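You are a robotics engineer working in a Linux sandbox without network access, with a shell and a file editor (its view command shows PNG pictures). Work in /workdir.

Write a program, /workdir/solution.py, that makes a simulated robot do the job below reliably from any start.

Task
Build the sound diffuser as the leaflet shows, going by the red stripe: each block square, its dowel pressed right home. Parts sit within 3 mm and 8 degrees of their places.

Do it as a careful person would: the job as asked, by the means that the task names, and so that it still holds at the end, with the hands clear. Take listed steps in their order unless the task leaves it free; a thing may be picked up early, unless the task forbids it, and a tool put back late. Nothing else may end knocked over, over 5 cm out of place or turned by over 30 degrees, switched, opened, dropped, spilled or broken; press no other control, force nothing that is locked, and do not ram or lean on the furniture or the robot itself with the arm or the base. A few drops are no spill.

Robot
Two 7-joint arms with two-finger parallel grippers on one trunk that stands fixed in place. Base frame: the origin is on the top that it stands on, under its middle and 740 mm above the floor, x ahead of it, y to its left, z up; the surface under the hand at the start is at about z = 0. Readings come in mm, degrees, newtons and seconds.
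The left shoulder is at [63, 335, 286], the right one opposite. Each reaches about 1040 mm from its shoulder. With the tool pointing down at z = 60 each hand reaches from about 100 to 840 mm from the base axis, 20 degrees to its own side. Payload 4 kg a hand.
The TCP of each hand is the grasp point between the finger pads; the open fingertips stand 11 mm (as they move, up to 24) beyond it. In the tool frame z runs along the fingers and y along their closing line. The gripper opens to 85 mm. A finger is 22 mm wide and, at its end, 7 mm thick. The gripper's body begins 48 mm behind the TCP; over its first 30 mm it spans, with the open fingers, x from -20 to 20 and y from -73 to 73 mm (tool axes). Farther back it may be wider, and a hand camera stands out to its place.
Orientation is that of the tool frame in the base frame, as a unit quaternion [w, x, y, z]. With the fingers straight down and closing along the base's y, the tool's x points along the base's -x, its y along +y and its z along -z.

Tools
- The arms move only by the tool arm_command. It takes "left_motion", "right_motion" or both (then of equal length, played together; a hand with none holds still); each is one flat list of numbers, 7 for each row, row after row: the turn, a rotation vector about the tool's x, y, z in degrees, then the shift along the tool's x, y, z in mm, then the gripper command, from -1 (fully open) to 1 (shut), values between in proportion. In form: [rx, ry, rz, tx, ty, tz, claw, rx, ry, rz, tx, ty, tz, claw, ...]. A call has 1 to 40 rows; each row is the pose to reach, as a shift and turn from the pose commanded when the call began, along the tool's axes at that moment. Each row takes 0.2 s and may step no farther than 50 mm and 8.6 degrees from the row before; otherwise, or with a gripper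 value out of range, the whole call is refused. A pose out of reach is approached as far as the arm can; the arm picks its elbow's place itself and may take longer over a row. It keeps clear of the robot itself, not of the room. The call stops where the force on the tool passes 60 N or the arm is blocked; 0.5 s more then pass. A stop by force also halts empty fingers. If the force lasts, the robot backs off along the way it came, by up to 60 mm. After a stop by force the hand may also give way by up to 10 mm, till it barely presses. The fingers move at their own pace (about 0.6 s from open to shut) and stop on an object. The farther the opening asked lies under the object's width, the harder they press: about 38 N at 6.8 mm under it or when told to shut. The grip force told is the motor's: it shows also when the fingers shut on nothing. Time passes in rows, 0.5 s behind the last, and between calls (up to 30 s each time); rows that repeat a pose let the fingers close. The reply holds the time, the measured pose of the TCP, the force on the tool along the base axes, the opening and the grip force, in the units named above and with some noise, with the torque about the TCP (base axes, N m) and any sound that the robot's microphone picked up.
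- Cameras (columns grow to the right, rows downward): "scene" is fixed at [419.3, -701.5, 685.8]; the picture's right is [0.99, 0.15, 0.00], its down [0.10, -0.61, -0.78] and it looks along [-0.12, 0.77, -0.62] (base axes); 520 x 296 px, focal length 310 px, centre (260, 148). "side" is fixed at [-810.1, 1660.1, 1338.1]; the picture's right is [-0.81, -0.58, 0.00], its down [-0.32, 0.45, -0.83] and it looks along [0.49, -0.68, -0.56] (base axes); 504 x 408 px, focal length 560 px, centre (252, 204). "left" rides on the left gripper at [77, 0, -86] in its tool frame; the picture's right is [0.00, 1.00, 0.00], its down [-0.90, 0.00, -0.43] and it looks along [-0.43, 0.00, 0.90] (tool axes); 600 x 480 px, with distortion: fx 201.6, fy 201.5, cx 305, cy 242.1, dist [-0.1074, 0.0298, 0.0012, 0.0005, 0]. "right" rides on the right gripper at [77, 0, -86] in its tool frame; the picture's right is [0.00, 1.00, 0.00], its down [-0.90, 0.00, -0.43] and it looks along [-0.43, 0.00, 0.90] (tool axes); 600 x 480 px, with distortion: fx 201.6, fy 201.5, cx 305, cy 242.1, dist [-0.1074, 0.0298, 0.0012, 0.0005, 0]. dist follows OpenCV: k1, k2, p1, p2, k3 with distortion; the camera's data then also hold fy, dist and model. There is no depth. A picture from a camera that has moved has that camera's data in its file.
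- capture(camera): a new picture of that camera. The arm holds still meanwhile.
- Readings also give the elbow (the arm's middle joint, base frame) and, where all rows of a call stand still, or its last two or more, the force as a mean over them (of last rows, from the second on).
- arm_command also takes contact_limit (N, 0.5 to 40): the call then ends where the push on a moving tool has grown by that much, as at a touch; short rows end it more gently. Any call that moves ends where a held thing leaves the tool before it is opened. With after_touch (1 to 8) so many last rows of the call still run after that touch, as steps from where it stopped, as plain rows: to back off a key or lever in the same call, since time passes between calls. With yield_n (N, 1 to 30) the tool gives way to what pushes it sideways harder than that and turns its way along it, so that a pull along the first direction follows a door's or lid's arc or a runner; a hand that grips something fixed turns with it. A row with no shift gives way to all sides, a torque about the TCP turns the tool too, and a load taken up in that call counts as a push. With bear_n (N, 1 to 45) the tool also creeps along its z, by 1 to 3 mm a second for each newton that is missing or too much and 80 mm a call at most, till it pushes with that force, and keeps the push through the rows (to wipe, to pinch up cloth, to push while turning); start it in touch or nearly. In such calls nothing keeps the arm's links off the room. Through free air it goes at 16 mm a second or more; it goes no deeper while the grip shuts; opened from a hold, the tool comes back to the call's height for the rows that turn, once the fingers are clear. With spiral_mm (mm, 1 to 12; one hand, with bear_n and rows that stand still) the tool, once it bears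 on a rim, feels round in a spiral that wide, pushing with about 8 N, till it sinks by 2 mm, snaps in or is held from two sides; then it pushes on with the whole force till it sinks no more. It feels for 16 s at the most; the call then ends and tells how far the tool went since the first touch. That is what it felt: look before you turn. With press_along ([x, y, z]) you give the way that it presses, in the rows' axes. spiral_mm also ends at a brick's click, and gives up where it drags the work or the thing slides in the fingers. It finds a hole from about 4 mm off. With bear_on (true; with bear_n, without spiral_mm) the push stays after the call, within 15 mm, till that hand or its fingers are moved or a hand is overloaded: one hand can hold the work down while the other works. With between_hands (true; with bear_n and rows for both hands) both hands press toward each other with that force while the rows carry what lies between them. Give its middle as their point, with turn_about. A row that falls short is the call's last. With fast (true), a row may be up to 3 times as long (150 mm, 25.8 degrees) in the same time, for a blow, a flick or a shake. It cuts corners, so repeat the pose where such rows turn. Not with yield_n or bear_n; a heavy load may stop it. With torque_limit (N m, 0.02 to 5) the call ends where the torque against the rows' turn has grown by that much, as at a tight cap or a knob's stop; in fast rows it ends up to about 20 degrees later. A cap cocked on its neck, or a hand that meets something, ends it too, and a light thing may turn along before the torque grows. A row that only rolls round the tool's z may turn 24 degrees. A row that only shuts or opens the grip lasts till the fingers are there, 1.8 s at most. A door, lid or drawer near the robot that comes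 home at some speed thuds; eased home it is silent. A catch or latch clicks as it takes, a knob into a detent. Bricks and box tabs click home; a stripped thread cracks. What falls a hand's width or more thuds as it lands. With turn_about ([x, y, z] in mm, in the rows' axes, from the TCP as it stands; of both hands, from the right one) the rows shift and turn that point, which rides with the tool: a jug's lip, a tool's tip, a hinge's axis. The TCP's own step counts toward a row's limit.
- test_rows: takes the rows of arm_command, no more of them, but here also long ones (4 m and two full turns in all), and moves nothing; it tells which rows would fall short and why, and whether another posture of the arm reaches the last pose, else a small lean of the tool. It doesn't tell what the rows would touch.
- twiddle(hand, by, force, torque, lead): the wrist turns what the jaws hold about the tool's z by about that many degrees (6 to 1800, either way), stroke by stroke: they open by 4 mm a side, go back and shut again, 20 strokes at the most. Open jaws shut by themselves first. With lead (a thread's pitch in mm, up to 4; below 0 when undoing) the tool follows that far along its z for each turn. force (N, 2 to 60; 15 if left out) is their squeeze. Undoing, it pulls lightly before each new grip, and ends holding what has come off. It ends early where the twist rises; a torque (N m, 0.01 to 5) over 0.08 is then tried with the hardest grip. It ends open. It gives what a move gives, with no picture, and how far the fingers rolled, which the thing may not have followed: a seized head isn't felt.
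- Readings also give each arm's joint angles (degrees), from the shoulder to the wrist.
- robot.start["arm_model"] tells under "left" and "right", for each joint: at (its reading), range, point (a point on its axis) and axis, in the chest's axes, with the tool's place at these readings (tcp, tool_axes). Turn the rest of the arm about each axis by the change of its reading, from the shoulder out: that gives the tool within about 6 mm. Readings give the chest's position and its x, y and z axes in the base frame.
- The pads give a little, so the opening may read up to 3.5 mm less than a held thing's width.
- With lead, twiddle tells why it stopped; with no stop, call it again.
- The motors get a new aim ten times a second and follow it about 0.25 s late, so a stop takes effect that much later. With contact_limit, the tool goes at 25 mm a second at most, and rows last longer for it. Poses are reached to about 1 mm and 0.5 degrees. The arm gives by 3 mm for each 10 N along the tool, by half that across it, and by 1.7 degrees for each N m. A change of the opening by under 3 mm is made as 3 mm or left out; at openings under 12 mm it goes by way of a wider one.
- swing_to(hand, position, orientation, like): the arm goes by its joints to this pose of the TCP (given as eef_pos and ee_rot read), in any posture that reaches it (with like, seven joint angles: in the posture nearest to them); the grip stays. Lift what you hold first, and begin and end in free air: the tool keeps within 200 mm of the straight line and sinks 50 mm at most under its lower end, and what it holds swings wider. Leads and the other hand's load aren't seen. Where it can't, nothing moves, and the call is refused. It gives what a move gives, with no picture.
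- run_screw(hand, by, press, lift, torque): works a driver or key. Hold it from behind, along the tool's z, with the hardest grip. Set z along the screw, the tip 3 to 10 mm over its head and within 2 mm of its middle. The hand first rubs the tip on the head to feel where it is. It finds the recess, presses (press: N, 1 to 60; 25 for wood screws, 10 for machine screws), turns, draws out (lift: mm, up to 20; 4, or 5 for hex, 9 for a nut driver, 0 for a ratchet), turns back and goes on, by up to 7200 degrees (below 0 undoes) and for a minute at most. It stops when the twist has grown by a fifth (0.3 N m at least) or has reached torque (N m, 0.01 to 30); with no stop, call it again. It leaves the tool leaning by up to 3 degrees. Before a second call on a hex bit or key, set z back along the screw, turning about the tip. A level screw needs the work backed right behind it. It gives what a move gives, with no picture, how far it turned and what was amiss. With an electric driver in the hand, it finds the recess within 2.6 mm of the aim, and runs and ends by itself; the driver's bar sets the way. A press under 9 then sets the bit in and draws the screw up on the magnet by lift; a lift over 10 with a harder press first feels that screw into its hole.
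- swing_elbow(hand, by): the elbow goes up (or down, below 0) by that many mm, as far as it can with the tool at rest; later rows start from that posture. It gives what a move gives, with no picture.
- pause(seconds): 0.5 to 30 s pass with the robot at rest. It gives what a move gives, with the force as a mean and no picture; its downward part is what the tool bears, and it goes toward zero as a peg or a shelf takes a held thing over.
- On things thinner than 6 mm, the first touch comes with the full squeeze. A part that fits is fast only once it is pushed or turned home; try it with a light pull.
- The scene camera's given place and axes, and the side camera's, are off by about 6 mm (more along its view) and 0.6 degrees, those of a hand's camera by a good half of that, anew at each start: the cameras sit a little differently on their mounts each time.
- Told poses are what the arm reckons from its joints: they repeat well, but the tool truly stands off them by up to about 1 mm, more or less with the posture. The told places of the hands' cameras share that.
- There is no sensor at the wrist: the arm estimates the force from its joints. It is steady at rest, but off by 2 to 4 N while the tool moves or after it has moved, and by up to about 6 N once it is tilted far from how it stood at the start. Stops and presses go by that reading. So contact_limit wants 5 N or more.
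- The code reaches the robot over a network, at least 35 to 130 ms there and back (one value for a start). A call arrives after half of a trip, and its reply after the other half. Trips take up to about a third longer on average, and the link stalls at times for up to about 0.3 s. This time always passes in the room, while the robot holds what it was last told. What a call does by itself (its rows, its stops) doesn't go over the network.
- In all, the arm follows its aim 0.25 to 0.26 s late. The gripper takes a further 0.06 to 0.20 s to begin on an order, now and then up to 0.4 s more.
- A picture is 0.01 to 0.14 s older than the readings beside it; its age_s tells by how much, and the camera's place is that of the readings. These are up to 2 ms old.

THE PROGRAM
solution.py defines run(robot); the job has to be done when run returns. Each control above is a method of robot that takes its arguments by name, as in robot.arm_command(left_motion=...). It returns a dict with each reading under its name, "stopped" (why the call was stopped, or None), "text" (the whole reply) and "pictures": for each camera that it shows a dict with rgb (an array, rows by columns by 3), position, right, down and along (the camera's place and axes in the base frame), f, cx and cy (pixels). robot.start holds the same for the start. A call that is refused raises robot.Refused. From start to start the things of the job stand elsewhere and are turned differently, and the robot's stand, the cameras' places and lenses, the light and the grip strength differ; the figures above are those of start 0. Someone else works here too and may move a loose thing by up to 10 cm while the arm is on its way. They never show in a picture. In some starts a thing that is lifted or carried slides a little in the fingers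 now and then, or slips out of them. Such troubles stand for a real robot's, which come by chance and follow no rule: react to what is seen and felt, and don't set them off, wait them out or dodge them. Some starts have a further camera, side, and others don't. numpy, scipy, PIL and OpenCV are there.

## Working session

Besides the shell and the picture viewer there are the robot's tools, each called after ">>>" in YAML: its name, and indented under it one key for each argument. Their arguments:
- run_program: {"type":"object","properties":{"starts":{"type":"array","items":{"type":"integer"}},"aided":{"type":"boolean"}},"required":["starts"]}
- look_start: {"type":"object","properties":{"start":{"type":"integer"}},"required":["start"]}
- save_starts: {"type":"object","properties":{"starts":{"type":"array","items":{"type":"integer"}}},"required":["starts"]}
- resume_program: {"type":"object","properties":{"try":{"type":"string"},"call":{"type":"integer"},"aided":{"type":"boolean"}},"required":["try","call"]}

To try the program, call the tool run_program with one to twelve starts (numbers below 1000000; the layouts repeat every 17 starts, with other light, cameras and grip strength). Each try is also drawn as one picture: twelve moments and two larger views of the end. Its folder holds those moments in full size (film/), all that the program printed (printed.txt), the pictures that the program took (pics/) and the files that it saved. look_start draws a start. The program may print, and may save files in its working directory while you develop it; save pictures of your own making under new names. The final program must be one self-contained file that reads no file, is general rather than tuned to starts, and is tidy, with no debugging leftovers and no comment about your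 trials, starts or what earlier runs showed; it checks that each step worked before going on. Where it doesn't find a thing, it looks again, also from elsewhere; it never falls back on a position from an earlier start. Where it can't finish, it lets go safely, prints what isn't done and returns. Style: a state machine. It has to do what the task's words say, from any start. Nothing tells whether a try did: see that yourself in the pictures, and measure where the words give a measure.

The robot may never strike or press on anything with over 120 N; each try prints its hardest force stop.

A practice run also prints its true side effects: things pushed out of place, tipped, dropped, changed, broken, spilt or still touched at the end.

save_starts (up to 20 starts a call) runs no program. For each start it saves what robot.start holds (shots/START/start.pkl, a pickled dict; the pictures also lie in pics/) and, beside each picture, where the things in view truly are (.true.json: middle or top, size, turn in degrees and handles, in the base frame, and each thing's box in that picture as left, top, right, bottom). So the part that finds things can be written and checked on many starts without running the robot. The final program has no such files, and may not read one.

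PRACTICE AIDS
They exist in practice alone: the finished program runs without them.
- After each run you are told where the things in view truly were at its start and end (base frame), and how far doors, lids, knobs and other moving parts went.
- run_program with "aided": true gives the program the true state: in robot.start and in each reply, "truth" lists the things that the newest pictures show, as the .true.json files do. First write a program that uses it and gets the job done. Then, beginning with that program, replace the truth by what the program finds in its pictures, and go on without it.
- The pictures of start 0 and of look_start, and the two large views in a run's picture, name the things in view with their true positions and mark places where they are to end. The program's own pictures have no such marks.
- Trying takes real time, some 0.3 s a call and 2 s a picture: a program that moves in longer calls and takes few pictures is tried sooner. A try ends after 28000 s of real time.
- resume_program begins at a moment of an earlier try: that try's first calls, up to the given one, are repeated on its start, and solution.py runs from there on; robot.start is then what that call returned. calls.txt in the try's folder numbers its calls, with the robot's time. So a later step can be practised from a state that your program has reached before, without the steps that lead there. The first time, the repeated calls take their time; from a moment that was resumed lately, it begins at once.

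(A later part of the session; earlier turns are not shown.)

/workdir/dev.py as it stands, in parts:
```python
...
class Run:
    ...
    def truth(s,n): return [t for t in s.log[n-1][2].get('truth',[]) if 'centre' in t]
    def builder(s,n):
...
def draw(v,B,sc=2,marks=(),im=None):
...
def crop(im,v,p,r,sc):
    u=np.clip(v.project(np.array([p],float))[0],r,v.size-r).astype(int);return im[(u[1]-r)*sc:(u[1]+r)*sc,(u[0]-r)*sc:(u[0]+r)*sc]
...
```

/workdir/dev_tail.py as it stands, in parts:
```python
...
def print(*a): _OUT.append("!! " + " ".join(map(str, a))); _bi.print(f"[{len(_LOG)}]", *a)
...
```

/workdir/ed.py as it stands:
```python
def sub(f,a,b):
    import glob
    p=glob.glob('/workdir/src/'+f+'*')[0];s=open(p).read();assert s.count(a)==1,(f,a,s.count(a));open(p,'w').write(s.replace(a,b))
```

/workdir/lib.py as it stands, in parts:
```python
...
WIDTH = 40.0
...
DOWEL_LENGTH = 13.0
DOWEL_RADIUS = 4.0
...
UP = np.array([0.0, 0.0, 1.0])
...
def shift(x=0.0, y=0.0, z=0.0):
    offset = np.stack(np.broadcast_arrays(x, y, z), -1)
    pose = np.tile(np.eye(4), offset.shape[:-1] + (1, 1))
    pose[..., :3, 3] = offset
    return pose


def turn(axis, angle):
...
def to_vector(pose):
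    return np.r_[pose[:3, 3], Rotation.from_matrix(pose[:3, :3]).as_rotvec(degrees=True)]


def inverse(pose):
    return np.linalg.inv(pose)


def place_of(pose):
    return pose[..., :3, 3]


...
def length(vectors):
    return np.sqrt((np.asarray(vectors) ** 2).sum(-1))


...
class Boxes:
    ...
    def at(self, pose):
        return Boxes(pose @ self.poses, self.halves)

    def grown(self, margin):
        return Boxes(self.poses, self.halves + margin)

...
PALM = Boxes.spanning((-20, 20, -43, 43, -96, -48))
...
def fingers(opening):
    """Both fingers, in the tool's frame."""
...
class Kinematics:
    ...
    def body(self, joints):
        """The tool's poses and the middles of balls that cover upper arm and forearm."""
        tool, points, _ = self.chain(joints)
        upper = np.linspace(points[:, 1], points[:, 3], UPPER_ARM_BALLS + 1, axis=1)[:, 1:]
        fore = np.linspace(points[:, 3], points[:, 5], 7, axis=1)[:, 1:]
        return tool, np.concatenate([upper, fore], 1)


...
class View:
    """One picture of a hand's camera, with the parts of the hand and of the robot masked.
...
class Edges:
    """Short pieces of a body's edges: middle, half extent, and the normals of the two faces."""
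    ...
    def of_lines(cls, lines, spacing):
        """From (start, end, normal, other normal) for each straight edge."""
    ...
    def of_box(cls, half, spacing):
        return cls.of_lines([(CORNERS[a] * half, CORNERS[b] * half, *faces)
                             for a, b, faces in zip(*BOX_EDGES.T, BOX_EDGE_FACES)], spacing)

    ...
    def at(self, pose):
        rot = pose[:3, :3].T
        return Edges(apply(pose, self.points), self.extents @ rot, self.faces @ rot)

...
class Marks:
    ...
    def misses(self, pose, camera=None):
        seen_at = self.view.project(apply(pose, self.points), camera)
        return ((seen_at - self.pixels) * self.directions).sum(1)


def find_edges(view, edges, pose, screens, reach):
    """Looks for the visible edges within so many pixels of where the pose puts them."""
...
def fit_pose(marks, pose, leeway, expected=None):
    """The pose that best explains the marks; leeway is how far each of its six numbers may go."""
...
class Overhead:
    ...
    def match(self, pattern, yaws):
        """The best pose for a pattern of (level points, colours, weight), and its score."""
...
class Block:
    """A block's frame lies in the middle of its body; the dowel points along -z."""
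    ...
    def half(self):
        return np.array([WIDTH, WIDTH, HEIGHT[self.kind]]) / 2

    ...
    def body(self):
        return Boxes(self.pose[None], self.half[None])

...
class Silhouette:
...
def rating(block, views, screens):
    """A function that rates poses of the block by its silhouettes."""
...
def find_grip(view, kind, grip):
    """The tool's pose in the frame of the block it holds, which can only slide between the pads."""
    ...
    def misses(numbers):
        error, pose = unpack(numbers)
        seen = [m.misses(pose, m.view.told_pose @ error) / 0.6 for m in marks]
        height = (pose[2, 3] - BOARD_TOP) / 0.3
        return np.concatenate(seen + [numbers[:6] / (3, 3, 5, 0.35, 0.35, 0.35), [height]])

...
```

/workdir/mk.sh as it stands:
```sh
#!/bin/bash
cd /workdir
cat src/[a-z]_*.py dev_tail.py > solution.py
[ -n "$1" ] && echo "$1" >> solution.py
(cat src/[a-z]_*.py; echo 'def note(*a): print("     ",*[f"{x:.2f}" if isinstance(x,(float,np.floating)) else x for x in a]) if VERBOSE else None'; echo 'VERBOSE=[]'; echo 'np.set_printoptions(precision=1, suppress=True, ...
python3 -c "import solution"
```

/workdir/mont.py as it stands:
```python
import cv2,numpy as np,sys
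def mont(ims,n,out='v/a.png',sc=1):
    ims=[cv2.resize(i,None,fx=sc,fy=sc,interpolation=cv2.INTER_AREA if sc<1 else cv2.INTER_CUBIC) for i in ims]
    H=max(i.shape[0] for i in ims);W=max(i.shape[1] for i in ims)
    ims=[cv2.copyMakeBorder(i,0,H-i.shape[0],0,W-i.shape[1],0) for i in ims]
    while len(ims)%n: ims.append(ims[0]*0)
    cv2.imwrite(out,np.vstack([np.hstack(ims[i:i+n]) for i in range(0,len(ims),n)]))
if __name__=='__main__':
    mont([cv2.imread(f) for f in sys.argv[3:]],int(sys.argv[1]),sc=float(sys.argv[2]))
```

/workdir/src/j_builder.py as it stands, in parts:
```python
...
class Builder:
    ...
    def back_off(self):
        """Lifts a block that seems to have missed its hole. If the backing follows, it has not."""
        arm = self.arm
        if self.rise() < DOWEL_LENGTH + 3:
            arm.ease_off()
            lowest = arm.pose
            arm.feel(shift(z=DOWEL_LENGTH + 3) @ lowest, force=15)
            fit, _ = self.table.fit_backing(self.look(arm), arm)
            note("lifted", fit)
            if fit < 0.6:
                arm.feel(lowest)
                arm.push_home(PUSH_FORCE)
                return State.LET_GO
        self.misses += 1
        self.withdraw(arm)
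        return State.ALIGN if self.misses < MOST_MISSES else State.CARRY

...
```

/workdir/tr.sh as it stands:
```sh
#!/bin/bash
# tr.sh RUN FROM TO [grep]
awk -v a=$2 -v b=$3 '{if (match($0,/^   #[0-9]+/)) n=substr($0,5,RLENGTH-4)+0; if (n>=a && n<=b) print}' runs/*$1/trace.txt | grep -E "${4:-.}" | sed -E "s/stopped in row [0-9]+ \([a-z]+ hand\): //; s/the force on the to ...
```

>>> run_program:
  starts: [115,16,31,47,52,57]
  aided: true

```text
start 115: the program ran to its end; ended at 1018 s after 473 calls; force stops 0; side effects: none; picture: runs/022_start115/film.png
truly, at the start (base frame, mm): diffuser backing middle [303.0, 42.0, 10.0], turned -64.0 degrees; long block middle [273.0, 282.0, 59.0], turned -90.0 degrees; tall block middle [476.0, 350.0, 20.0], turned -89.0 degrees; short block middle [190.0, 382.0, 21.0], turned 154.0 degrees; medium block middle [188.0, 232.0, 44.0], turned -90.0 degrees; short block middle [94.0, -236.0, 22.0], turned -69.0 degrees; medium block middle [290.0, -230.0, 44.0], turned -90.0 degrees; long block middle [469.0, 208.0, 22.0], turned 85.0 degrees; short block middle [220.0, -108.0, 20.0], turned 105.0 degrees; tall block middle [375.0, -280.0, 74.0], turned -90.0 degrees; long block middle [375.0, -180.0, 59.0], turned -90.0 degrees; diffuser leaflet middle [565.0, -22.0, 133.0], turned -84.0 degrees; block rack middle [273.0, 282.0, 10.0], turned -90.0 degrees; block stand middle [290.0, -230.0, 10.0], turned -90.0 degrees; red mini jack plug middle [419.0, 500.0, 13.0], turned -90.0 degrees; red mini jack plug middle [419.0, 530.0, 13.0], turned -90.0 degrees
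truly, at the end (base frame, mm): diffuser backing middle [303.0, 41.0, 10.0], turned -64.0 degrees; long block middle [331.0, 78.0, 59.0], turned -154.0 degrees; tall block middle [349.0, 41.0, 74.0], turned 26.0 degrees; short block middle [238.0, 80.0, 29.0], turned 115.0 degrees; medium block middle [312.0, 23.0, 44.0], turned -65.0 degrees; short block middle [294.0, 60.0, 29.0], turned 25.0 degrees; medium block middle [275.0, 98.0, 44.0], turned -64.0 degrees; long block middle [274.0, 4.0, 59.0], turned 115.0 degrees; short block middle [368.0, 3.0, 29.0], turned 115.0 degrees; tall block middle [256.0, 42.0, 74.0], turned -64.0 degrees; long block middle [330.0, -15.0, 59.0], turned -64.0 degrees; red synthesizer lead middle [296.0, 515.0, 10.0]; yellow synthesizer lead middle [297.0, 573.0, 10.0]; small lead board middle [320.0, 573.0, 4.0], turned -90.0 degrees; pink synthesizer lead middle [296.0, 631.0, 10.0]; red mini jack plug middle [419.0, 530.0, 13.0], turned -90.0 degrees
[105] grip: the short block was not caught
[315] grip: the long block has slipped out of the fingers
[473] All ten blocks are home.
sim time 1017.6 calls 473

start 16: the program ran to its end; ended at 668 s after 334 calls; force stops 0; side effects: none; picture: runs/022_start16/film.png
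truly, at the start (base frame, mm): diffuser backing middle [253.0, -91.0, 10.0], turned -15.0 degrees; long block middle [290.0, 120.0, 59.0], turned -90.0 degrees; tall block middle [396.0, 305.0, 29.0], turned -100.0 degrees; short block middle [111.0, 206.0, 22.0], turned -134.0 degrees; medium block middle [205.0, 70.0, 44.0], turned -90.0 degrees; short block middle [126.0, -505.0, 22.0], turned -163.0 degrees; medium block middle [290.0, -380.0, 44.0], turned -90.0 degrees; long block middle [375.0, 70.0, 59.0], turned -90.0 degrees; short block middle [199.0, -263.0, 20.0], turned 169.0 degrees; tall block middle [406.0, -558.0, 20.0], turned -177.0 degrees; long block middle [421.0, -213.0, 20.0], turned -17.0 degrees; diffuser leaflet middle [570.0, -99.0, 133.0], turned -93.0 degrees; block stand middle [290.0, -380.0, 10.0], turned -90.0 degrees; block rack middle [290.0, 120.0, 10.0], turned -90.0 degrees
truly, at the end (base frame, mm): diffuser backing middle [254.0, -91.0, 10.0], turned -14.0 degrees; long block middle [315.0, -107.0, 59.0], turned -104.0 degrees; tall block middle [284.0, -56.0, 74.0], turned 165.0 degrees; short block middle [325.0, -66.0, 29.0], turned 165.0 degrees; medium block middle [274.0, -96.0, 44.0], turned -104.0 degrees; short block middle [182.0, -116.0, 29.0], turned -104.0 degrees; medium block middle [193.0, -75.0, 44.0], turned -104.0 degrees; long block middle [243.0, -45.0, 59.0], turned -105.0 degrees; short block middle [234.0, -86.0, 29.0], turned -14.0 degrees; tall block middle [223.0, -126.0, 74.0], turned 165.0 degrees; long block middle [264.0, -137.0, 59.0], turned -104.0 degrees; pink synthesizer lead middle [296.0, 481.0, 10.0]; small lead board middle [320.0, 423.0, 4.0], turned -90.0 degrees; block stand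 middle [290.0, -380.0, 10.0], turned -90.0 degrees; red synthesizer lead middle [300.0, 367.0, 10.0]
[334] All ten blocks are home.
sim time 667.9 calls 334

start 31: the program ran to its end; ended at 761 s after 393 calls; force stops 0; side effects: none; picture: runs/022_start31/film.png
truly, at the start (base frame, mm): diffuser backing middle [320.0, -30.0, 10.0], turned 166.0 degrees; long block middle [290.0, 220.0, 59.0], turned -90.0 degrees; tall block middle [366.0, 410.0, 27.0], turned 17.0 degrees; short block middle [168.0, 322.0, 19.0], turned -44.0 degrees; medium block middle [205.0, 170.0, 44.0], turned -90.0 degrees; short block middle [219.0, -415.0, 22.0], turned 73.0 degrees; medium block middle [282.0, -280.0, 44.0], turned -89.0 degrees; long block middle [375.0, 170.0, 59.0], turned -90.0 degrees; short block middle [196.0, -232.0, 29.0], turned -89.0 degrees; tall block middle [344.0, -452.0, 20.0], turned 177.0 degrees; long block middle [366.0, -229.0, 59.0], turned -89.0 degrees; diffuser leaflet middle [575.0, 85.0, 133.0], turned -89.0 degrees; block rack middle [290.0, 220.0, 10.0], turned -90.0 degrees; block stand middle [282.0, -280.0, 10.0], turned -89.0 degrees; red mini jack plug middle [414.0, 457.0, 14.0], turned -90.0 degrees
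truly, at the end (base frame, mm): diffuser backing middle [318.0, -32.0, 10.0], turned 168.0 degrees; long block middle [330.0, -78.0, 59.0], turned -102.0 degrees; tall block middle [289.0, -69.0, 74.0], turned -102.0 degrees; short block middle [248.0, -60.0, 29.0], turned -13.0 degrees; medium block middle [298.0, -28.0, 44.0], turned -103.0 degrees; short block middle [339.0, -37.0, 29.0], turned 168.0 degrees; medium block middle [380.0, -46.0, 44.0], turned -103.0 degrees; long block middle [257.0, -19.0, 59.0], turned -102.0 degrees; short block middle [389.0, -5.0, 29.0], turned -13.0 degrees; tall block middle [348.0, 4.0, 74.0], turned -102.0 degrees; long block middle [307.0, 13.0, 59.0], turned -14.0 degrees; yellow synthesizer lead middle [297.0, 523.0, 10.0]; red synthesizer lead middle [294.0, 468.0, 10.0]; pink synthesizer lead middle [296.0, 581.0, 10.0]; small lead board middle [320.0, 523.0, 4.0], turned -90.0 degrees; yellow mini jack plug middle [419.0, 508.0, 13.0], turned -90.0 degrees
[393] All ten blocks are home.
sim time 761.3 calls 393

start 47: the program ran to its end; ended at 987 s after 516 calls; force stops 0; side effects: none; picture: runs/022_start47/film.png
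truly, at the start (base frame, mm): diffuser backing middle [303.0, 42.0, 10.0], turned -64.0 degrees; long block middle [273.0, 282.0, 59.0], turned -90.0 degrees; tall block middle [476.0, 350.0, 20.0], turned -89.0 degrees; short block middle [190.0, 382.0, 21.0], turned 154.0 degrees; medium block middle [188.0, 232.0, 44.0], turned -90.0 degrees; short block middle [94.0, -236.0, 22.0], turned -69.0 degrees; medium block middle [290.0, -230.0, 44.0], turned -90.0 degrees; long block middle [469.0, 208.0, 22.0], turned 85.0 degrees; short block middle [220.0, -108.0, 20.0], turned 105.0 degrees; tall block middle [375.0, -280.0, 74.0], turned -90.0 degrees; long block middle [375.0, -180.0, 59.0], turned -90.0 degrees; diffuser leaflet middle [565.0, -22.0, 133.0], turned -84.0 degrees; block stand middle [290.0, -230.0, 10.0], turned -90.0 degrees; block rack middle [273.0, 282.0, 10.0], turned -90.0 degrees
truly, at the end (base frame, mm): diffuser backing middle [303.0, 42.0, 10.0], turned -64.0 degrees; long block middle [332.0, 80.0, 59.0], turned -64.0 degrees; tall block middle [350.0, 41.0, 74.0], turned -63.0 degrees; short block middle [238.0, 80.0, 29.0], turned 117.0 degrees; medium block middle [276.0, 99.0, 44.0], turned -63.0 degrees; short block middle [294.0, 61.0, 29.0], turned 26.0 degrees; medium block middle [313.0, 24.0, 44.0], turned -64.0 degrees; long block middle [276.0, 5.0, 59.0], turned 116.0 degrees; short block middle [369.0, 5.0, 29.0], turned 116.0 degrees; tall block middle [257.0, 43.0, 74.0], turned -64.0 degrees; long block middle [332.0, -14.0, 59.0], turned -64.0 degrees; red synthesizer lead middle [296.0, 515.0, 10.0]; yellow synthesizer lead middle [297.0, 573.0, 10.0]; small lead board middle [320.0, 573.0, 4.0], turned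 -90.0 degrees; pink synthesizer lead middle [296.0, 631.0, 10.0]; red mini jack plug middle [419.0, 530.0, 13.0], turned -90.0 degrees
[115] grip: the short block was not caught
[216] grip: the medium block has slipped out of the fingers
[516] All ten blocks are home.
sim time 986.6 calls 516

start 52: the program ran to its end; ended at 688 s after 363 calls; force stops 0; side effects: none; picture: runs/022_start52/film.png
truly, at the start (base frame, mm): diffuser backing middle [312.0, -171.0, 10.0], turned 14.0 degrees; long block middle [289.0, 123.0, 59.0], turned -95.0 degrees; tall block middle [379.0, 165.0, 74.0], turned -95.0 degrees; short block middle [57.0, 112.0, 22.0], turned -104.0 degrees; medium block middle [200.0, 81.0, 44.0], turned -95.0 degrees; short block middle [124.0, -487.0, 22.0], turned -13.0 degrees; medium block middle [290.0, -380.0, 44.0], turned -90.0 degrees; long block middle [455.0, 71.0, 40.0], turned 88.0 degrees; short block middle [205.0, -330.0, 29.0], turned -90.0 degrees; tall block middle [497.0, -417.0, 20.0], turned -89.0 degrees; long block middle [375.0, -330.0, 59.0], turned -90.0 degrees; diffuser leaflet middle [566.0, -73.0, 133.0], turned -93.0 degrees; block rack middle [289.0, 123.0, 10.0], turned -95.0 degrees; block stand middle [290.0, -380.0, 10.0], turned -90.0 degrees; red mini jack plug middle [419.0, 350.0, 13.0], turned -90.0 degrees
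truly, at the end (base frame, mm): diffuser backing middle [311.0, -170.0, 10.0], turned 14.0 degrees; long block middle [342.0, -205.0, 59.0], turned -166.0 degrees; tall block middle [321.0, -124.0, 74.0], turned -76.0 degrees; short block middle [362.0, -113.0, 29.0], turned -166.0 degrees; medium block middle [331.0, -164.0, 44.0], turned -165.0 degrees; short block middle [291.0, -175.0, 29.0], turned 105.0 degrees; medium block middle [250.0, -185.0, 44.0], turned -75.0 degrees; long block middle [280.0, -134.0, 59.0], turned 14.0 degrees; short block middle [261.0, -226.0, 29.0], turned -76.0 degrees; tall block middle [301.0, -215.0, 74.0], turned -76.0 degrees; long block middle [372.0, -154.0, 59.0], turned -76.0 degrees; pink synthesizer lead middle [296.0, 481.0, 10.0]; yellow synthesizer lead middle [296.0, 423.0, 10.0]; small lead board middle [320.0, 423.0, 4.0], turned -90.0 degrees; pink mini jack plug middle [419.0, 496.0, 13.0], turned -90.0 degrees; block stand middle [290.0, -380.0, 10.0], turned -90.0 degrees
[363] All ten blocks are home.
sim time 687.5 calls 363

start 57: the program ran to its end; ended at 743 s after 405 calls; force stops 0; side effects: none; picture: runs/022_start57/film.png
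truly, at the start (base frame, mm): diffuser backing middle [254.0, -73.0, 10.0], turned -53.0 degrees; long block middle [290.0, 170.0, 59.0], turned -90.0 degrees; tall block middle [375.0, 220.0, 74.0], turned -90.0 degrees; short block middle [79.0, 163.0, 22.0], turned -22.0 degrees; medium block middle [205.0, 120.0, 44.0], turned -90.0 degrees; short block middle [106.0, -427.0, 22.0], turned 19.0 degrees; medium block middle [290.0, -330.0, 44.0], turned -90.0 degrees; long block middle [375.0, 120.0, 59.0], turned -90.0 degrees; short block middle [205.0, -280.0, 29.0], turned -90.0 degrees; tall block middle [375.0, -380.0, 74.0], turned -90.0 degrees; long block middle [375.0, -280.0, 59.0], turned -90.0 degrees; diffuser leaflet middle [547.0, 20.0, 133.0], turned -89.0 degrees; block stand middle [290.0, -330.0, 10.0], turned -90.0 degrees; block rack middle [290.0, 170.0, 10.0], turned -90.0 degrees
truly, at the end (base frame, mm): diffuser backing middle [254.0, -78.0, 10.0], turned -54.0 degrees; long block middle [292.0, -128.0, 59.0], turned -53.0 degrees; tall block middle [208.0, -86.0, 74.0], turned -143.0 degrees; short block middle [183.0, -52.0, 29.0], turned -54.0 degrees; medium block middle [267.0, -95.0, 44.0], turned -143.0 degrees; short block middle [242.0, -61.0, 29.0], turned 36.0 degrees; medium block middle [217.0, -27.0, 44.0], turned -54.0 degrees; long block middle [275.0, -36.0, 59.0], turned -144.0 degrees; short block middle [325.0, -103.0, 29.0], turned -54.0 degrees; tall block middle [300.0, -69.0, 74.0], turned -54.0 degrees; long block middle [233.0, -120.0, 59.0], turned -53.0 degrees; pink synthesizer lead middle [296.0, 531.0, 10.0]; yellow synthesizer lead middle [297.0, 473.0, 10.0]; small lead board middle [320.0,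 473.0, 4.0], turned -90.0 degrees; red synthesizer lead middle [296.0, 415.0, 10.0]; pink mini jack plug middle [419.0, 516.0, 13.0], turned -90.0 degrees
[183] grip: the medium block has slipped out of the fingers
[405] All ten blocks are home.
sim time 743.3 calls 405
```

```bash
cd /workdir; python3 - <<'E'
from dev import *
import re
for s in (31,47,52,57):
    R=Run(f'022_start{s}');L=open(R.dir+'/trace.txt').read().split('\n');out=[]
    for l in L:
        m=re.match(r'   #(\d+) pic',l)
        if m: n=int(m[1])
        if l.strip().startswith('rise'): r=float(l.split()[1])
        if l.strip().startswith('lifted'):
            b=[t for t in R.truth(n) if 'backing' in t['name']]
            out.append(f"r{r:.0f} f{l.split()[1]} top{b[0]['foot_top_z'][1] if b else -1:.0f}")
    print(s,' | '.join(out))
E
python3 summ.py 022_start115 022_start16 | cut -c1-130; ./tr.sh 022_start115 97 106; ./tr.sh 022_start47 109 116
```

```text
31 r7 f0.25 top36 | r11 f0.87 top20 | r5 f0.22 top38 | r4 f0.27 top39 | r6 f0.42 top37 | r4 f0.21 top42 | r5 f0.33 top39 | r4 f0.45 top35 | r9 f0.71 top20 | r4 f0.31 top38
47 r7 f0.20 top46 | r4 f0.34 top39 | r9 f0.68 top20 | r3 f0.35 top39 | r6 f0.31 top36 | r3 f0.31 top36 | r11 f0.91 top20 | r4 f0.28 top40 | r5 f0.97 top20 | r4 f0.73 top20
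52 r5 f0.37 top39 | r4 f0.47 top34 | r7 f0.18 top43 | r4 f0.35 top41 | r6 f0.14 top39 | r3 f0.47 top36 | r5 f0.82 top20 | r4 f0.34 top41 | r6 f0.92 top20 | r0 f0.25 top41
57 r6 f0.59 top37 | r4 f0.46 top36 | r9 f0.76 top20 | r3 f0.26 top39 | r5 f0.38 top39 | r5 f0.47 top42 | r6 f0.44 top38 | r4 f0.41 top34 | r5 f0.93 top20 | r11 f0.89 top20
== runs/022_start115
shor l c4.4 p15- (1,1) #46: I 4.8 -5.8*
shor l c5.9 p30- (0,0) #72: g(1,-5,-7) I 5.8 -2.8*
shor r c11.2 p45- (3,2) #97: !! grip: the short block was not caught
shor l c6.7 p90- lay #134: L
shor r c10.0 p45- (3,2) #153: g(2,-5,14) L g(-2,4,-14)
shor r c5.7 p45- (3,2) #183: I 4.9 -5.8*
medi r c1.7 p0 (2,1) #208: I 5.3 -2.4*
medi l c3.4 p0 (0,1) #233: I 5.1 -3.5*
long l c1.8 p0 (3,1) #258: I 5.4 -13.1*
long l c2.0 p15- (1,2) #282: g(-1,-13,1) I 5.5 -4.1*
long r c10.1 p90- lay #305: !! grip: the long block has slipped out of the fingers
long r c8.2 p90- lay #344: L
long l c7.3 p45- (2,0) #363: g(1,-6,0) I 10.7 5.9 -2.0*
tall r c2.8 p0 (1,0) #390: I 4.7 -2.3*
tall l c8.0 p75+ lay #424: L
tall r c7.8 p60- (2,2) #443: I 8.8 -1.2* -1.2 !! All ten blocks are home.
== runs/022_start16
shor r c2.2 p0 (3,2) #46: I 5.9 -0.4*
shor r c4.6 p30- (0,0) #70: I 8.9 -0.1* -0.1
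shor r c11.7 p45- (1,1) #94: I 9.0 0.4* 0.4
medi r c1.6 p0 (2,1) #118: I 7.9 -0.6*
medi r c2.9 p15- (0,1) #142: I 8.7 -0.1* -0.1
long r c1.6 p0 (3,1) #165: I 5.6 -0.6*
long r c1.5 p0 (1,2) #189: I 6.9 -0.0*
long r c9.7 p105- lay #212: L
long l c10.5 p45- (2,0) #233: I 4.8 -0.8*
tall l c5.9 p45- (2,2) #259: I 5.1 -0.5*
tall r c8.0 p90- lay #284: L
tall r c8.0 p45- (1,0) #304: I 5.8 -0.4* !! All ten blocks are home.
 #97 pic left
 backing 0.86 [(8, 8), (41, 41)] [303. 41.1 20.4] -64.47
 seated 0.94 [ 0.2 -0.1 0.2 0.1 0.9 0.1]
== choose t=196 #97
JOB short [ 221.4 -102.6 19.3] axis[0.2 1. 0. ] right cost 11.2 phi 45 cam -0.7 lean 45 open 50.0 -> (3, 2)
== approach t=196 #97
 #98 swing l [280.0, 519.9, 330.0] F[1.4, 0.4, 0.0] o52.0 11.5 
 #99 swing r [237.7, -40.5, 81.7] F[-0.2, 0.6, -0.3] o85.2 0.7 
 #100 r [237.7, -40.5, 81.6] F[-0.3, 0.6, -0.4] o50.4 
 #102 pic right
 close short 0.91 0.91 [-0.2 0.6 0.2 -0.1 0. -0.2]
== grip t=224 #102
 #103 r <8 [225.0, -88.4, 32.4] F[-1.5, 0.9, 0.4] o49.9 err[-0.3 -0.4 -0.2] 0.20
 #104 r [225.0, -88.3, 32.2] F[-1.8, 0.5, 0.5] o0.0 
 #105 r [225.0, -88.3, 32.2] F[-1.8, 0.6, 0.5] o49.6 
!! grip: the short block was not caught
== recover t=231 #105
 #106 r <15 [233.0, -54.8, 66.4] F[0.7, -0.4, -1.1] o49.6 err[-0.1 0.6 0.2] 0.20
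== survey t=234 #106
 #109 r [237.8, -39.5, 86.6] F[1.0, -0.9, 1.8] o62.0 
 #111 pic right
 close short 0.86 0.84 [-0.2 1. -0.1 0.2 0.2 -0.4]
== grip t=225 #111
 #112 r [237.8, -39.4, 86.6] F[0.7, -0.8, 1.8] o50.0 
 #113 r <8 [225.1, -88.6, 31.4] F[0.7, 0.4, 3.2] o50.0 err[-0.1 -0.4 -0. ] 0.21
 #114 r [225.1, -88.5, 31.4] F[0.9, -0.1, 3.2] o0.0 
 #115 r [225.1, -88.5, 31.4] F[0.8, 0.3, 3.1] o49.6 
!! grip: the short block was not caught
== recover t=234 #115
 #116 r <15 [233.4, -55.2, 65.2] F[0.3, -1.2, -0.4] o49.6 err[0. 0.2 0.1] 0.00
== survey t=237 #116
```

```bash
cd /workdir && python3 - <<'E'
from dev import *
for s,a in ((115,102),(47,111)):
    R=Run(f'022_start{s}');print(s)
    for n in range(a-1,a+26):
        T=[(t['centre'],t['yaw'],t['tilt']) for t in R.truth(n) if 'short' in t['name'] and t['centre'][2]<27]
        if T: print(n,R.log[n-1][0],T)
E
./tr.sh 022_start115 153 182 | grep -v 'pic\|backing\|confirm'; ./tr.sh 022_start115 270 282 | grep -v 'pic\|backing\|confirm'; python3 dev.py 022_start115 raw 102 121
```

```text
115
101 pause [([220.0, -108.0, 20.0], 105.0, 90)]
102 capture [([220.0, -108.0, 20.0], 105.0, 90)]
103 arm_command [([127.0, -85.0, 20.0], -132.0, 90)]
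104 arm_command [([127.0, -85.0, 20.0], -132.0, 90)]
105 arm_command [([127.0, -85.0, 20.0], -132.0, 90)]
106 arm_command [([127.0, -85.0, 20.0], -132.0, 90)]
107 swing_to [([127.0, -85.0, 20.0], -132.0, 90)]
108 swing_to [([127.0, -85.0, 20.0], -132.0, 90)]
109 swing_to [([127.0, -85.0, 20.0], -132.0, 90)]
110 arm_command [([127.0, -85.0, 20.0], -132.0, 90)]
111 pause [([127.0, -85.0, 20.0], -132.0, 90)]
112 capture [([127.0, -85.0, 20.0], -132.0, 90)]
113 swing_to [([127.0, -85.0, 20.0], -132.0, 90)]
114 pause [([127.0, -85.0, 20.0], -132.0, 90)]
115 capture [([127.0, -85.0, 20.0], -132.0, 90)]
116 swing_to [([127.0, -85.0, 20.0], -132.0, 90)]
117 pause [([127.0, -85.0, 20.0], -132.0, 90)]
118 capture [([127.0, -85.0, 20.0], -132.0, 90)]
119 swing_to [([127.0, -85.0, 20.0], -132.0, 90)]
120 pause [([127.0, -85.0, 20.0], -132.0, 90)]
121 capture [([127.0, -85.0, 20.0], -132.0, 90)]
122 swing_to [([127.0, -85.0, 20.0], -132.0, 90)]
123 arm_command [([127.0, -85.0, 20.0], -132.0, 90)]
124 pause [([127.0, -85.0, 20.0], -132.0, 90)]
125 capture [([127.0, -85.0, 20.0], -132.0, 90)]
126 swing_to [([127.0, -85.0, 20.0], -132.0, 90)]
127 pause [([127.0, -85.0, 20.0], -132.0, 90)]
47
110 pause [([220.0, -108.0, 20.0], 105.0, 90)]
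111 capture [([220.0, -108.0, 20.0], 105.0, 90)]
112 arm_command [([220.0, -108.0, 20.0], 105.0, 90)]
113 arm_command [([157.0, -67.0, 20.0], 153.0, 90)]
114 arm_command [([157.0, -67.0, 20.0], 153.0, 90)]
115 arm_command [([157.0, -67.0, 20.0], 153.0, 90)]
116 arm_command [([157.0, -67.0, 20.0], 153.0, 90)]
117 swing_to [([157.0, -67.0, 20.0], 153.0, 90)]
118 swing_to [([157.0, -67.0, 20.0], 153.0, 90)]
119 swing_to [([157.0, -67.0, 20.0], 153.0, 90)]
120 arm_command [([157.0, -67.0, 20.0], 153.0, 90)]
121 pause [([157.0, -67.0, 20.0], 153.0, 90)]
122 capture [([157.0, -67.0, 20.0], 153.0, 90)]
123 swing_to [([157.0, -67.0, 20.0], 153.0, 90)]
124 pause [([157.0, -67.0, 20.0], 153.0, 90)]
125 capture [([157.0, -67.0, 20.0], 153.0, 90)]
126 swing_to [([157.0, -67.0, 20.0], 153.0, 90)]
127 pause [([157.0, -67.0, 20.0], 153.0, 90)]
128 capture [([157.0, -67.0, 20.0], 153.0, 90)]
129 swing_to [([157.0, -67.0, 20.0], 153.0, 90)]
130 pause [([157.0, -67.0, 20.0], 153.0, 90)]
131 capture [([157.0, -67.0, 20.0], 153.0, 90)]
132 swing_to [([157.0, -67.0, 20.0], 153.0, 90)]
133 arm_command [([157.0, -67.0, 20.0], 153.0, 90)]
134 pause [([157.0, -67.0, 20.0], 153.0, 90)]
135 capture [([157.0, -67.0, 20.0], 153.0, 90)]
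136 swing_to [([157.0, -67.0, 20.0], 153.0, 90)]
 close short 0.91 0.91 [-0. 0.1 0.3 -0.2 -1.1 0.5]
== choose t=344 #153
JOB short [208. -95.6 20. ] axis[-0. 1. 0.] right cost 10.0 phi 45 cam -0.7 lean 44 open 62.0 -> (3, 2)
== approach t=344 #153
 #154 swing l [372.4, 40.1, 215.8] F[1.1, -1.0, -1.5] o52.0 1.4 
 #155 swing l [279.8, 519.8, 330.4] F[1.5, 0.3, -1.0] o52.0 1.8 
 #156 swing r [208.2, -32.0, 83.5] F[-0.3, 0.2, -1.6] o85.2 1.0 
 #157 r [208.2, -32.0, 83.5] F[-0.3, 0.3, -1.6] o62.4 
 close short 0.91 0.91 [ 0.6 0.3 0.2 -0.8 0.4 -0.1]
== grip t=371 #159
 #160 r <8 [207.4, -81.1, 32.7] F[0.3, 2.4, -1.9] o62.4 err[-0.1 -0.5 0.4] 0.47
 #161 r [207.1, -81.4, 33.0] F[-0.1, 2.2, 0.6] o40.0 
 #162 r <15 [207.5, -81.3, 68.6] F[1.0, 0.8, -1.3] o40.0 err[ 0.4 0.1 -0.4] 0.00
 grip 24.47 [ 0.5 -0.2 0. -0.2 0.7 0.1]
== carry t=380 #164
 #165 swing r [276.1, -42.4, 143.2] F[-0.4, 1.1, -2.6] o40.0 0.8 
 #166 swing r [361.7, 15.0, 114.1] F[-1.1, 2.3, -2.4] o40.0 0.9 
== align t=391 #166
 grip 21.69 [-1. 0.1 0.8 -0.1 -0.6 0. ]
 #169 r <8 [362.2, 13.4, 69.0] F[-1.5, 1.7, -0.1] o40.0 err[ 0.1 -0.2 -0.5] 0.26
 grip 18.98 [ 1.8 -0.3 -4.6 -0. 13.6 0.1]
 #172 r <15 [362.1, 13.6, 105.5] F[-1.8, 2.0, -0.9] o40.0 err[-0.1 0.2 0.3] 0.11
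== carry t=399 #172
 #173 swing r [288.9, 98.6, 183.5] F[-0.1, -0.1, 0.1] o40.0 2.5 
 #174 swing r [366.8, 204.4, 159.5] F[0.6, -0.8, 1.2] o40.0 0.4 
 #175 swing r [351.3, 232.8, 108.3] F[1.3, -0.5, 1.9] o40.0 2.8 
== lay_down t=407 #175
 grip 17.24 [ -2.1 0.1 3.5 0. -13.5 -0. ]
 #178 r <8 [351.4, 231.8, 78.3] F[-0.3, 0.4, 1.7] o40.0 err[ 0.1 -0.2 -0.2] 0.17
 #179 r <8 [350.8, 232.3, 52.7] F[0.6, -1.4, 4.0] o40.0 touch
 #180 r [350.8, 232.3, 52.7] F[0.7, -1.1, 3.6] o52.0 
 #181 r <15 [368.3, 202.1, 86.3] F[-0.2, -1.2, 1.0] o52.0 err[ 0.6 -0.7 -0.3] 0.00
 grip 29.74 [-0.1 -0.1 -2.4 -0.1 0.1 0.1]
 #271 l <8 [330.8, -17.5, 182.8] F[1.2, 1.1, -1.6] o40.0 err[-0.2 0.4 -0.1] 0.11
 grip 37.14 [ 0.1 -0. -0.5 -0.1 0.2 -0. ]
== insert t=577 #273
 #274 l <8 [330.9, -17.2, 129.0] F[1.8, 0.3, -0.3] o40.0 err[ 0.1 0.1 -0.4] 0.17
 #275 l {'bear_n': 10.0} [331.0, -17.0, 116.8] F[-0.2, 0.8, 8.2] o40.0 
 rise 5.37
 #276 l {'bear_n': 23.0} [332.8, -21.1, 109.9] F[1.0, -0.3, 20.8] o40.0 
 #277 l {'bear_n': 23.0} [330.8, -16.6, 98.3] F[-0.2, -0.8, 18.6] o40.0 snap 
 rise -13.13
== let_go t=589 #277
 #278 l [330.7, -16.6, 98.3] F[2.2, -2.5, 4.8] o40.0 err[-0.1 0. -7.1] 0.00
 #279 l [330.7, -16.6, 98.3] F[0.9, -0.3, -1.7] o52.0 
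 #280 l <15 [329.3, -13.7, 154.8] F[1.1, -0.3, -1.4] o52.0 err[-1.4 2.9 -3.5] 0.41
== check t=595 #280
 seated 0.94 [-0.7 0. -0. -0.1 -0.5 0.3]
== choose t=596 #282
JOB long [273.1 282. 65.1] axis[ 0. -0. 1.] left cost 2.0 phi 15 cam -0.3 lean 15 open 62.0 -> (1, 2)
== approach t=596 #282
```

View /workdir/v/a.png

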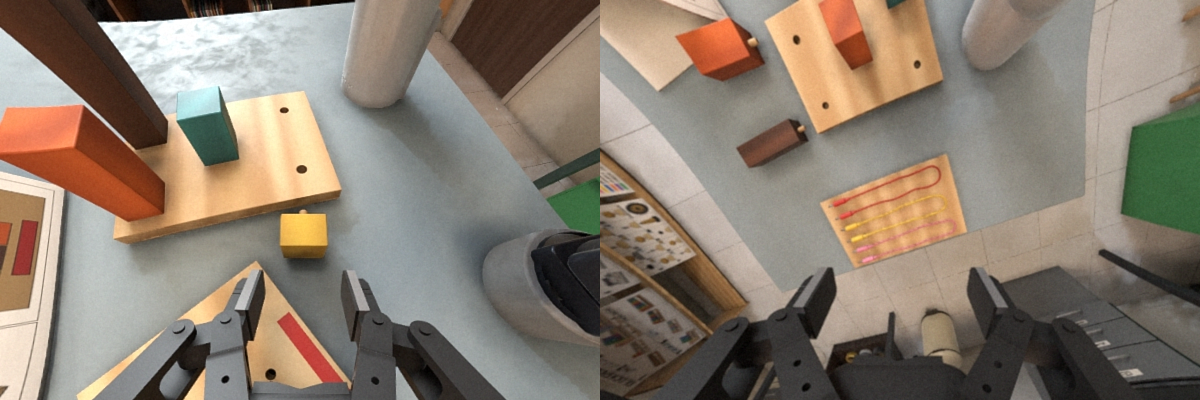

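```bash
cd /workdir && sed -i 's/if fit < 0.6:/if fit < 0.63:/' src/j_builder.py && ./mk.sh && python3 - <<'E'
from dev import *
R=Run('022_start115');ims=[]
for n in (168,171):
    b,v=R.builder(n);a=b.arm;print([(t['centre'],t['tilt']) for t in R.truth(n) if 'short' in t['name'] and t['centre'][2]>35])
    g=find_grip(v,'short',a.grip);p=place_of(v.tool@inverse(a.grip))
    ims+=[crop(draw(v,B,3),v,p,65,3) for B in (Boxes(),Block('short',v.tool@inverse(g)).boxes)]
mont(ims,4)
E
cat t_gall.py
```

```text
[([367.0, 4.0, 94.0], 0)]
[([368.0, 2.0, 49.0], 1)]
# in-hand fit against the truth, for all pictures in which a block is held
from dev import *
from multiprocessing import Pool
def do(d):
    out=[];R=Run(os.path.basename(d))
    for n,k in R.snap.items():
        if not k['held'] or k['held'] not in sys.argv[1]: continue
        b,v=R.builder(n);c=place_of(v.tool@inverse(k['grip']));T=[t for t in R.truth(n) if t['name']==k['held']+' block' and length(c-t['centre'])<40]
        if not T or k['opening']<35: continue
        g=find_grip(v,k['held'],k['grip']);p=v.tool@inverse(g)@shift(z=-6.5)
        e=p[:3,:3].T@(place_of(p)-T[0]['centre'])
        out.append((d[5:],n,k['held'],k['state'],e))
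    return out
with Pool(2) as pool: O=sum(pool.map(do,sorted(d for p in sys.argv[2:] for d in glob.glob(f'runs/{p}'))),[])
for kind in HEIGHT:
    E=np.array([length(o[4]) for o in O if o[2]==kind])
    if len(E): print(kind,len(E),np.percentile(E,[50,90,99,100]).round(2).tolist())
for o in O:
    if length(o[4])>3: print(*o)
```

View /workdir/v/a.png

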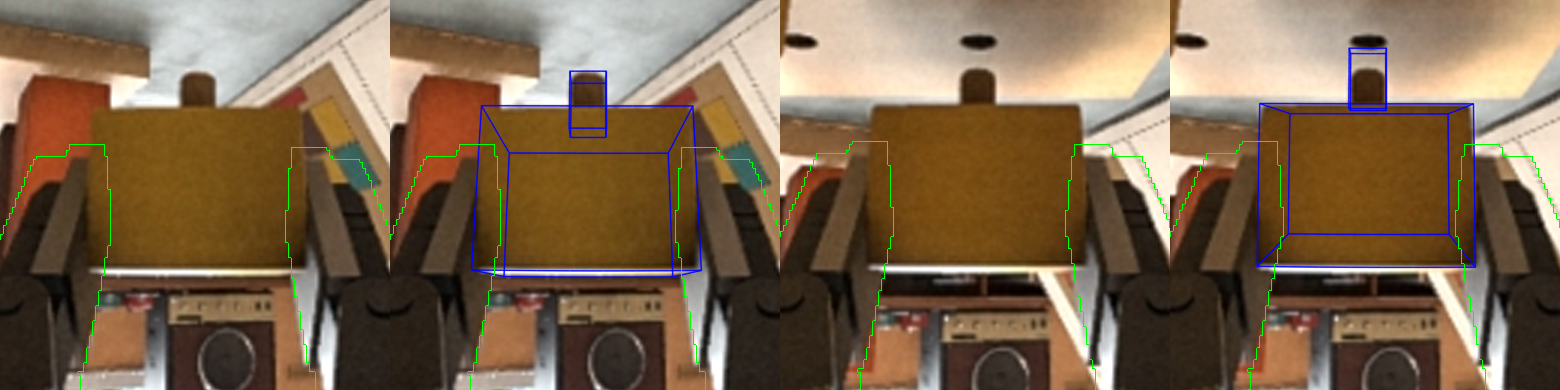

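```bash
cd /workdir && cat > t_gvar.py <<'E'
from dev import *
from multiprocessing import Pool
def cands(view, kind, grip, with_sides):
    view = View(view.lens, view.tool, view.mount, PALM.at(shift(z=-6)), Boxes())
    block = Block(kind, view.tool @ inverse(grip))
    pads = fingers(WIDTH - 3).at(view.tool)
    tip, sides = -block.half[2] - DOWEL_LENGTH, (DOWEL_RADIUS, -DOWEL_RADIUS)
    dowel_end = [((x, -5, tip), (x, 5, tip), (np.sign(x), 0, 0), -UP) for x in sides]
    if with_sides: dowel_end += [((0, y, tip - 2), (0, y, tip + 12), (1, 0, 0), (-1, 0, 0)) for y in sides]
    edges = Edges.of_box(block.half, 5) + Edges.of_lines(dowel_end, 2)
    rate = rating(block, [view], pads)
    def fitted(pose):
        for reach in (4.0, 2.5, 1.5, 1.5):
            marks = find_edges(view, edges, pose, pads + Block(kind, pose).body.grown(-0.5), reach)
            pose = fit_pose([marks], pose, (10, 0.7, 10, 0.5, 10, 0.5), block.pose)
        found = np.exp(-(marks.misses(pose) / 0.6) ** 2) @ length(marks.directions)
        slide = length(to_vector(inverse(block.pose) @ pose))
        return found - marks.sought / 2 + 20 * rate(pose[None])[0], np.sqrt(slide), pose
    steps, pivoted = np.arange(-22, 23, 2.0), turn("y", np.arange(-36, 37, 4)) @ inverse(grip)
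    slid = view.tool @ shift(steps[:, None], 0, steps).reshape(-1, 4, 4) @ pivoted[:, None]
    return list(map(fitted, [*view.tool @ pivoted] + [poses[rate(poses).argmax()] for poses in slid]))
def do(d):
    out=[];R=Run(os.path.basename(d))
    for n,k in R.snap.items():
        if not k['held'] or k['opening']<35: continue
        b,v=R.builder(n);c=place_of(v.tool@inverse(k['grip']));T=[t for t in R.truth(n) if t['name']==k['held']+' block' and length(c-t['centre'])<40]
        if not T: continue
        E=[]
        for ws in (0,1):
            C=cands(v,k['held'],k['grip'],ws)
            for w in (1,1.5,2,3):
                p=max(C,key=lambda c:c[0]-w*c[1])[2]@shift(z=-6.5);tilt=np.degrees(np.arccos(p[2,2]))
                E.append((length(place_of(p)-T[0]['centre']),min(abs(tilt-T[0]['tilt']),abs(180-tilt-T[0]['tilt']))))
        out.append((d[5:],n,k['held'],k['state'],np.array(E)))
    return out
with Pool(2) as pool: O=sum(pool.map(do,sorted(d for p in ('015*','017*','022*') for d in glob.glob(f'runs/{p}'))),[])
pickle.dump(O,open('gvar.pkl','wb'));E=np.array([o[4] for o in O]);print(len(E))
np.set_printoptions(precision=2)
print('pos>3',(E[...,0]>3).sum(0),'tilt>3',(E[...,1]>3).sum(0),'mean',E[...,0].mean(0),E[...,1].mean(0))
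np.set_printoptions(precision=0)
for o in O:
    if (o[4]>3.5).any(): print(*o[:4],o[4][:,0],o[4][:,1])
E
timeout 570 python3 t_gvar.py | head -40
```

```text
844
pos>3 [23 20 20 17 16 16 16 13] tilt>3 [12  9  9  6  7  6  6  3] mean [1.44 1.41 1.41 1.36 1.4  1.4  1.4  1.35] [0.63 0.57 0.57 0.55 0.54 0.53 0.53 0.51]
015_start26 132 short align [3. 3. 3. 3. 3. 3. 3. 3.] [5. 5. 5. 5. 5. 5. 5. 5.]
015_start26 135 short align [2. 2. 2. 2. 2. 2. 2. 2.] [5. 5. 5. 5. 5. 5. 5. 5.]
015_start27 130 short align [18.  2.  2.  2.  2.  2.  2.  2.] [30.  1.  1.  1.  1.  1.  1.  1.]
015_start27 243 medium align [4. 4. 4. 2. 4. 4. 4. 2.] [6. 6. 6. 1. 6. 6. 6. 1.]
015_start27 246 medium align [3. 3. 3. 3. 3. 3. 3. 3.] [4. 4. 4. 4. 4. 4. 4. 4.]
015_start30 216 long grip [4. 4. 4. 4. 4. 4. 4. 4.] [0. 0. 0. 0. 0. 0. 0. 0.]
017_start37 132 short align [3. 2. 2. 2. 3. 2. 2. 2.] [5. 1. 1. 1. 5. 0. 0. 0.]
022_start115 171 short align [4. 1. 1. 1. 1. 1. 1. 1.] [13.  0.  0.  1.  0.  1.  1.  1.]
022_start115 177 short lay_down [1. 4. 4. 4. 1. 1. 1. 1.] [ 1. 13. 13. 13.  1.  1.  1.  1.]
022_start31 132 short align [6. 1. 1. 1. 1. 1. 1. 1.] [13.  1.  1.  1.  1.  1.  1.  1.]
022_start31 137 short lay_down [1. 5. 5. 5. 3. 3. 3. 3.] [ 1. 14. 14. 14.  1.  1.  1.  1.]
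022_start31 343 tall back_off [39. 39. 39.  1. 39. 39. 39.  1.] [6. 6. 6. 1. 6. 6. 6. 1.]
022_start47 160 short align [3. 1. 1. 1. 1. 1. 1. 1.] [13.  1.  1.  1.  1.  1.  1.  1.]
022_start47 165 short lay_down [4. 4. 4. 4. 1. 1. 1. 1.] [ 9.  9.  9. 12.  0.  0.  0.  0.]
```

```bash
cd /workdir && sed -e "s/if not k\['held'\] or k\['opening'\]<35: continue/if not k['held'] or k['opening']<35 or n%2 or k['state']=='back_off': continue/" -e "s/^        E=\[\]/        E=[];r=np.random.default_rng(n);k={**k,'grip':k['grip']@shift(r.uniform(-8,8),0,r.uniform(-8,8))@turn('y',r.uniform(-20,20))}/" t_gvar.py > t_gvar2.py && timeout 570 python3 t_gvar2.py | head -24
```

```text
400
pos>3 [17 20 19 19 10 10 10 10] tilt>3 [10 13 12 12  4  4  6  6] mean [1.72 1.74 1.76 1.76 1.63 1.63 1.63 1.64] [0.91 0.99 0.95 0.96 0.63 0.63 0.65 0.67]
015_start24 116 short align [4. 1. 1. 1. 1. 1. 1. 1.] [11.  0.  0.  0.  0.  0.  0.  0.]
015_start26 132 short align [3. 3. 3. 3. 3. 3. 3. 1.] [5. 5. 5. 5. 5. 5. 5. 2.]
015_start27 130 short align [18. 18. 18. 18.  2.  2.  2.  2.] [30. 30. 30. 30.  1.  1.  1.  1.]
015_start27 218 medium align [11. 11. 11. 11. 11. 11. 11. 11.] [1. 1. 1. 1. 1. 1. 1. 1.]
015_start27 246 medium align [2. 2. 2. 2. 3. 3. 3. 3.] [3. 3. 3. 3. 4. 4. 4. 4.]
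015_start30 216 long grip [4. 4. 4. 4. 4. 4. 4. 4.] [0. 0. 0. 0. 0. 0. 0. 0.]
015_start30 362 tall align [4. 4. 4. 4. 4. 4. 4. 4.] [2. 2. 2. 2. 2. 2. 2. 2.]
015_start31 108 short grip [1. 8. 8. 8. 1. 1. 1. 1.] [ 0. 17. 17. 17.  0.  0.  0.  0.]
015_start31 112 short align [1. 1. 6. 6. 2. 2. 2. 7.] [ 0.  0.  1.  1.  1.  1.  1. 11.]
015_start46 278 tall grip [77. 77. 77. 77. 77. 77. 77. 77.] [43. 43. 43. 43. 43. 43. 43. 43.]
017_start37 132 short align [3. 3. 2. 2. 2. 2. 2. 2.] [8. 8. 1. 1. 1. 1. 1. 1.]
017_start38 106 short grip [2. 4. 7. 7. 2. 2. 2. 2.] [0. 6. 8. 8. 0. 0. 0. 0.]
017_start40 106 short align [1. 4. 4. 4. 2. 2. 2. 2.] [ 1. 10. 10. 10.  0.  0.  0.  0.]
022_start115 164 short grip [6. 6. 6. 6. 2. 2. 2. 2.] [17. 17. 16. 16.  0.  0.  0.  0.]
022_start115 192 short grip [0. 4. 4. 4. 0. 0. 0. 0.] [ 2. 15. 15. 15.  2.  2.  2.  2.]
022_start115 200 short align [6. 6. 6. 6. 1. 1. 1. 1.] [20. 20. 20. 20.  0.  0.  0.  0.]
022_start31 132 short align [6. 6. 2. 2. 1. 1. 2. 2.] [14. 14.  0.  0.  1.  1.  4.  4.]
022_start47 160 short align [3. 3. 3. 3. 1. 1. 1. 1.] [13. 13. 13. 13.  1.  1.  1.  1.]
```

```bash
cd /workdir && python3 - <<'E'
from ed import sub
sub('e','''    dowel_end = [((x, -5, tip), (x, 5, tip), (np.sign(x), 0, 0), -UP) for x in sides]
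    edges = Edges.of_box(block.half, 5) + Edges.of_lines(dowel_end, 2)
''','''    dowel = ([((x, -5, tip), (x, 5, tip), (np.sign(x), 0, 0), -UP) for x in sides]
             + [((0, y, tip - 2), (0, y, tip + 12), (1, 0, 0), (-1, 0, 0)) for y in sides])
    edges = Edges.of_box(block.half, 5) + Edges.of_lines(dowel, 2)
''')
sub('e','- np.sqrt(slide), pose','- 2 * np.sqrt(slide), pose')
E
./mk.sh; grep -c -- '-100.\] leaf' st_a.txt; grep -- '-100.\] leaf' st_a.txt | sed 's/.*leaf [^]]*\]//' | head -24 | tr '\n' '|'; echo; (python3 t_stress.py '[203,233]' v | grep -E '^ ' | sed -E 's/.* ([^ ]+L?) \[/\1 [/' | head -14) ; grep -n 'def gap_cost' -A5 src/g_space.py
```

```text
33
  r7 *r10L *r6 6s|  *l12L *l10 6s|  r13 *r13L *r9 4s|  l4 r5 r7L *l13L *r9 8s|  *r10L *l7 4s|  *l11L *l6 6s|  *r14L *l8 3s|  *r16L *l7 3s|  l8 *l12L *l9 5s|  r13 *r13L *r9 3s|  l7 *r14L *r8 3s|  *r12L *r8 5s|  l3 r7 *r22L *l16L *l7 8s|  *r12L *l9 3s|  r5 r8 *l13L *l6 6s|  l2 *l13L *r9 5s|  r15 *r11L *r8 8s|  *r11L *r7 7s|  r5 r8 *l12L *l6 17s|  *r10L *l6 5s|  r8 *l13L *r8 13s|  *l22L *r21L *r20L r7L r10L r9L r7L l10L *r20L 22s|  *l23L r7L r8 *l17L *l8 9s|  l2 l11 *l14L *r10 7s|
35.] [   0.    0. -100.]
15.] [   0.    0. -100.]
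15.] [   0.    0. -100.]
20.] [-87. -50.   0.]
40.] [50. 87.  0.]
20.] [87. 50.  0.]
20.] [100.   0.   0.]
20.] [50. 87.  0.]
35.] [   0.    0. -100.]
35.] [ -0.  -0. 100.]
35.] [   0.    0. -100.]
15.] [   0.    0. -100.]
15.] [   0.    0. -100.]
40.] [  0. 100.   0.]
8:def gap_cost(gaps, easy=EASY_GAP):
9-    return np.where(gaps > TIGHT_GAP, 3.5 * np.maximum(1 - gaps / easy, 0), np.inf)
10-
11-
12-def swing_time(start, end):
13-    return np.abs(end - start).max(-1) / 20
```

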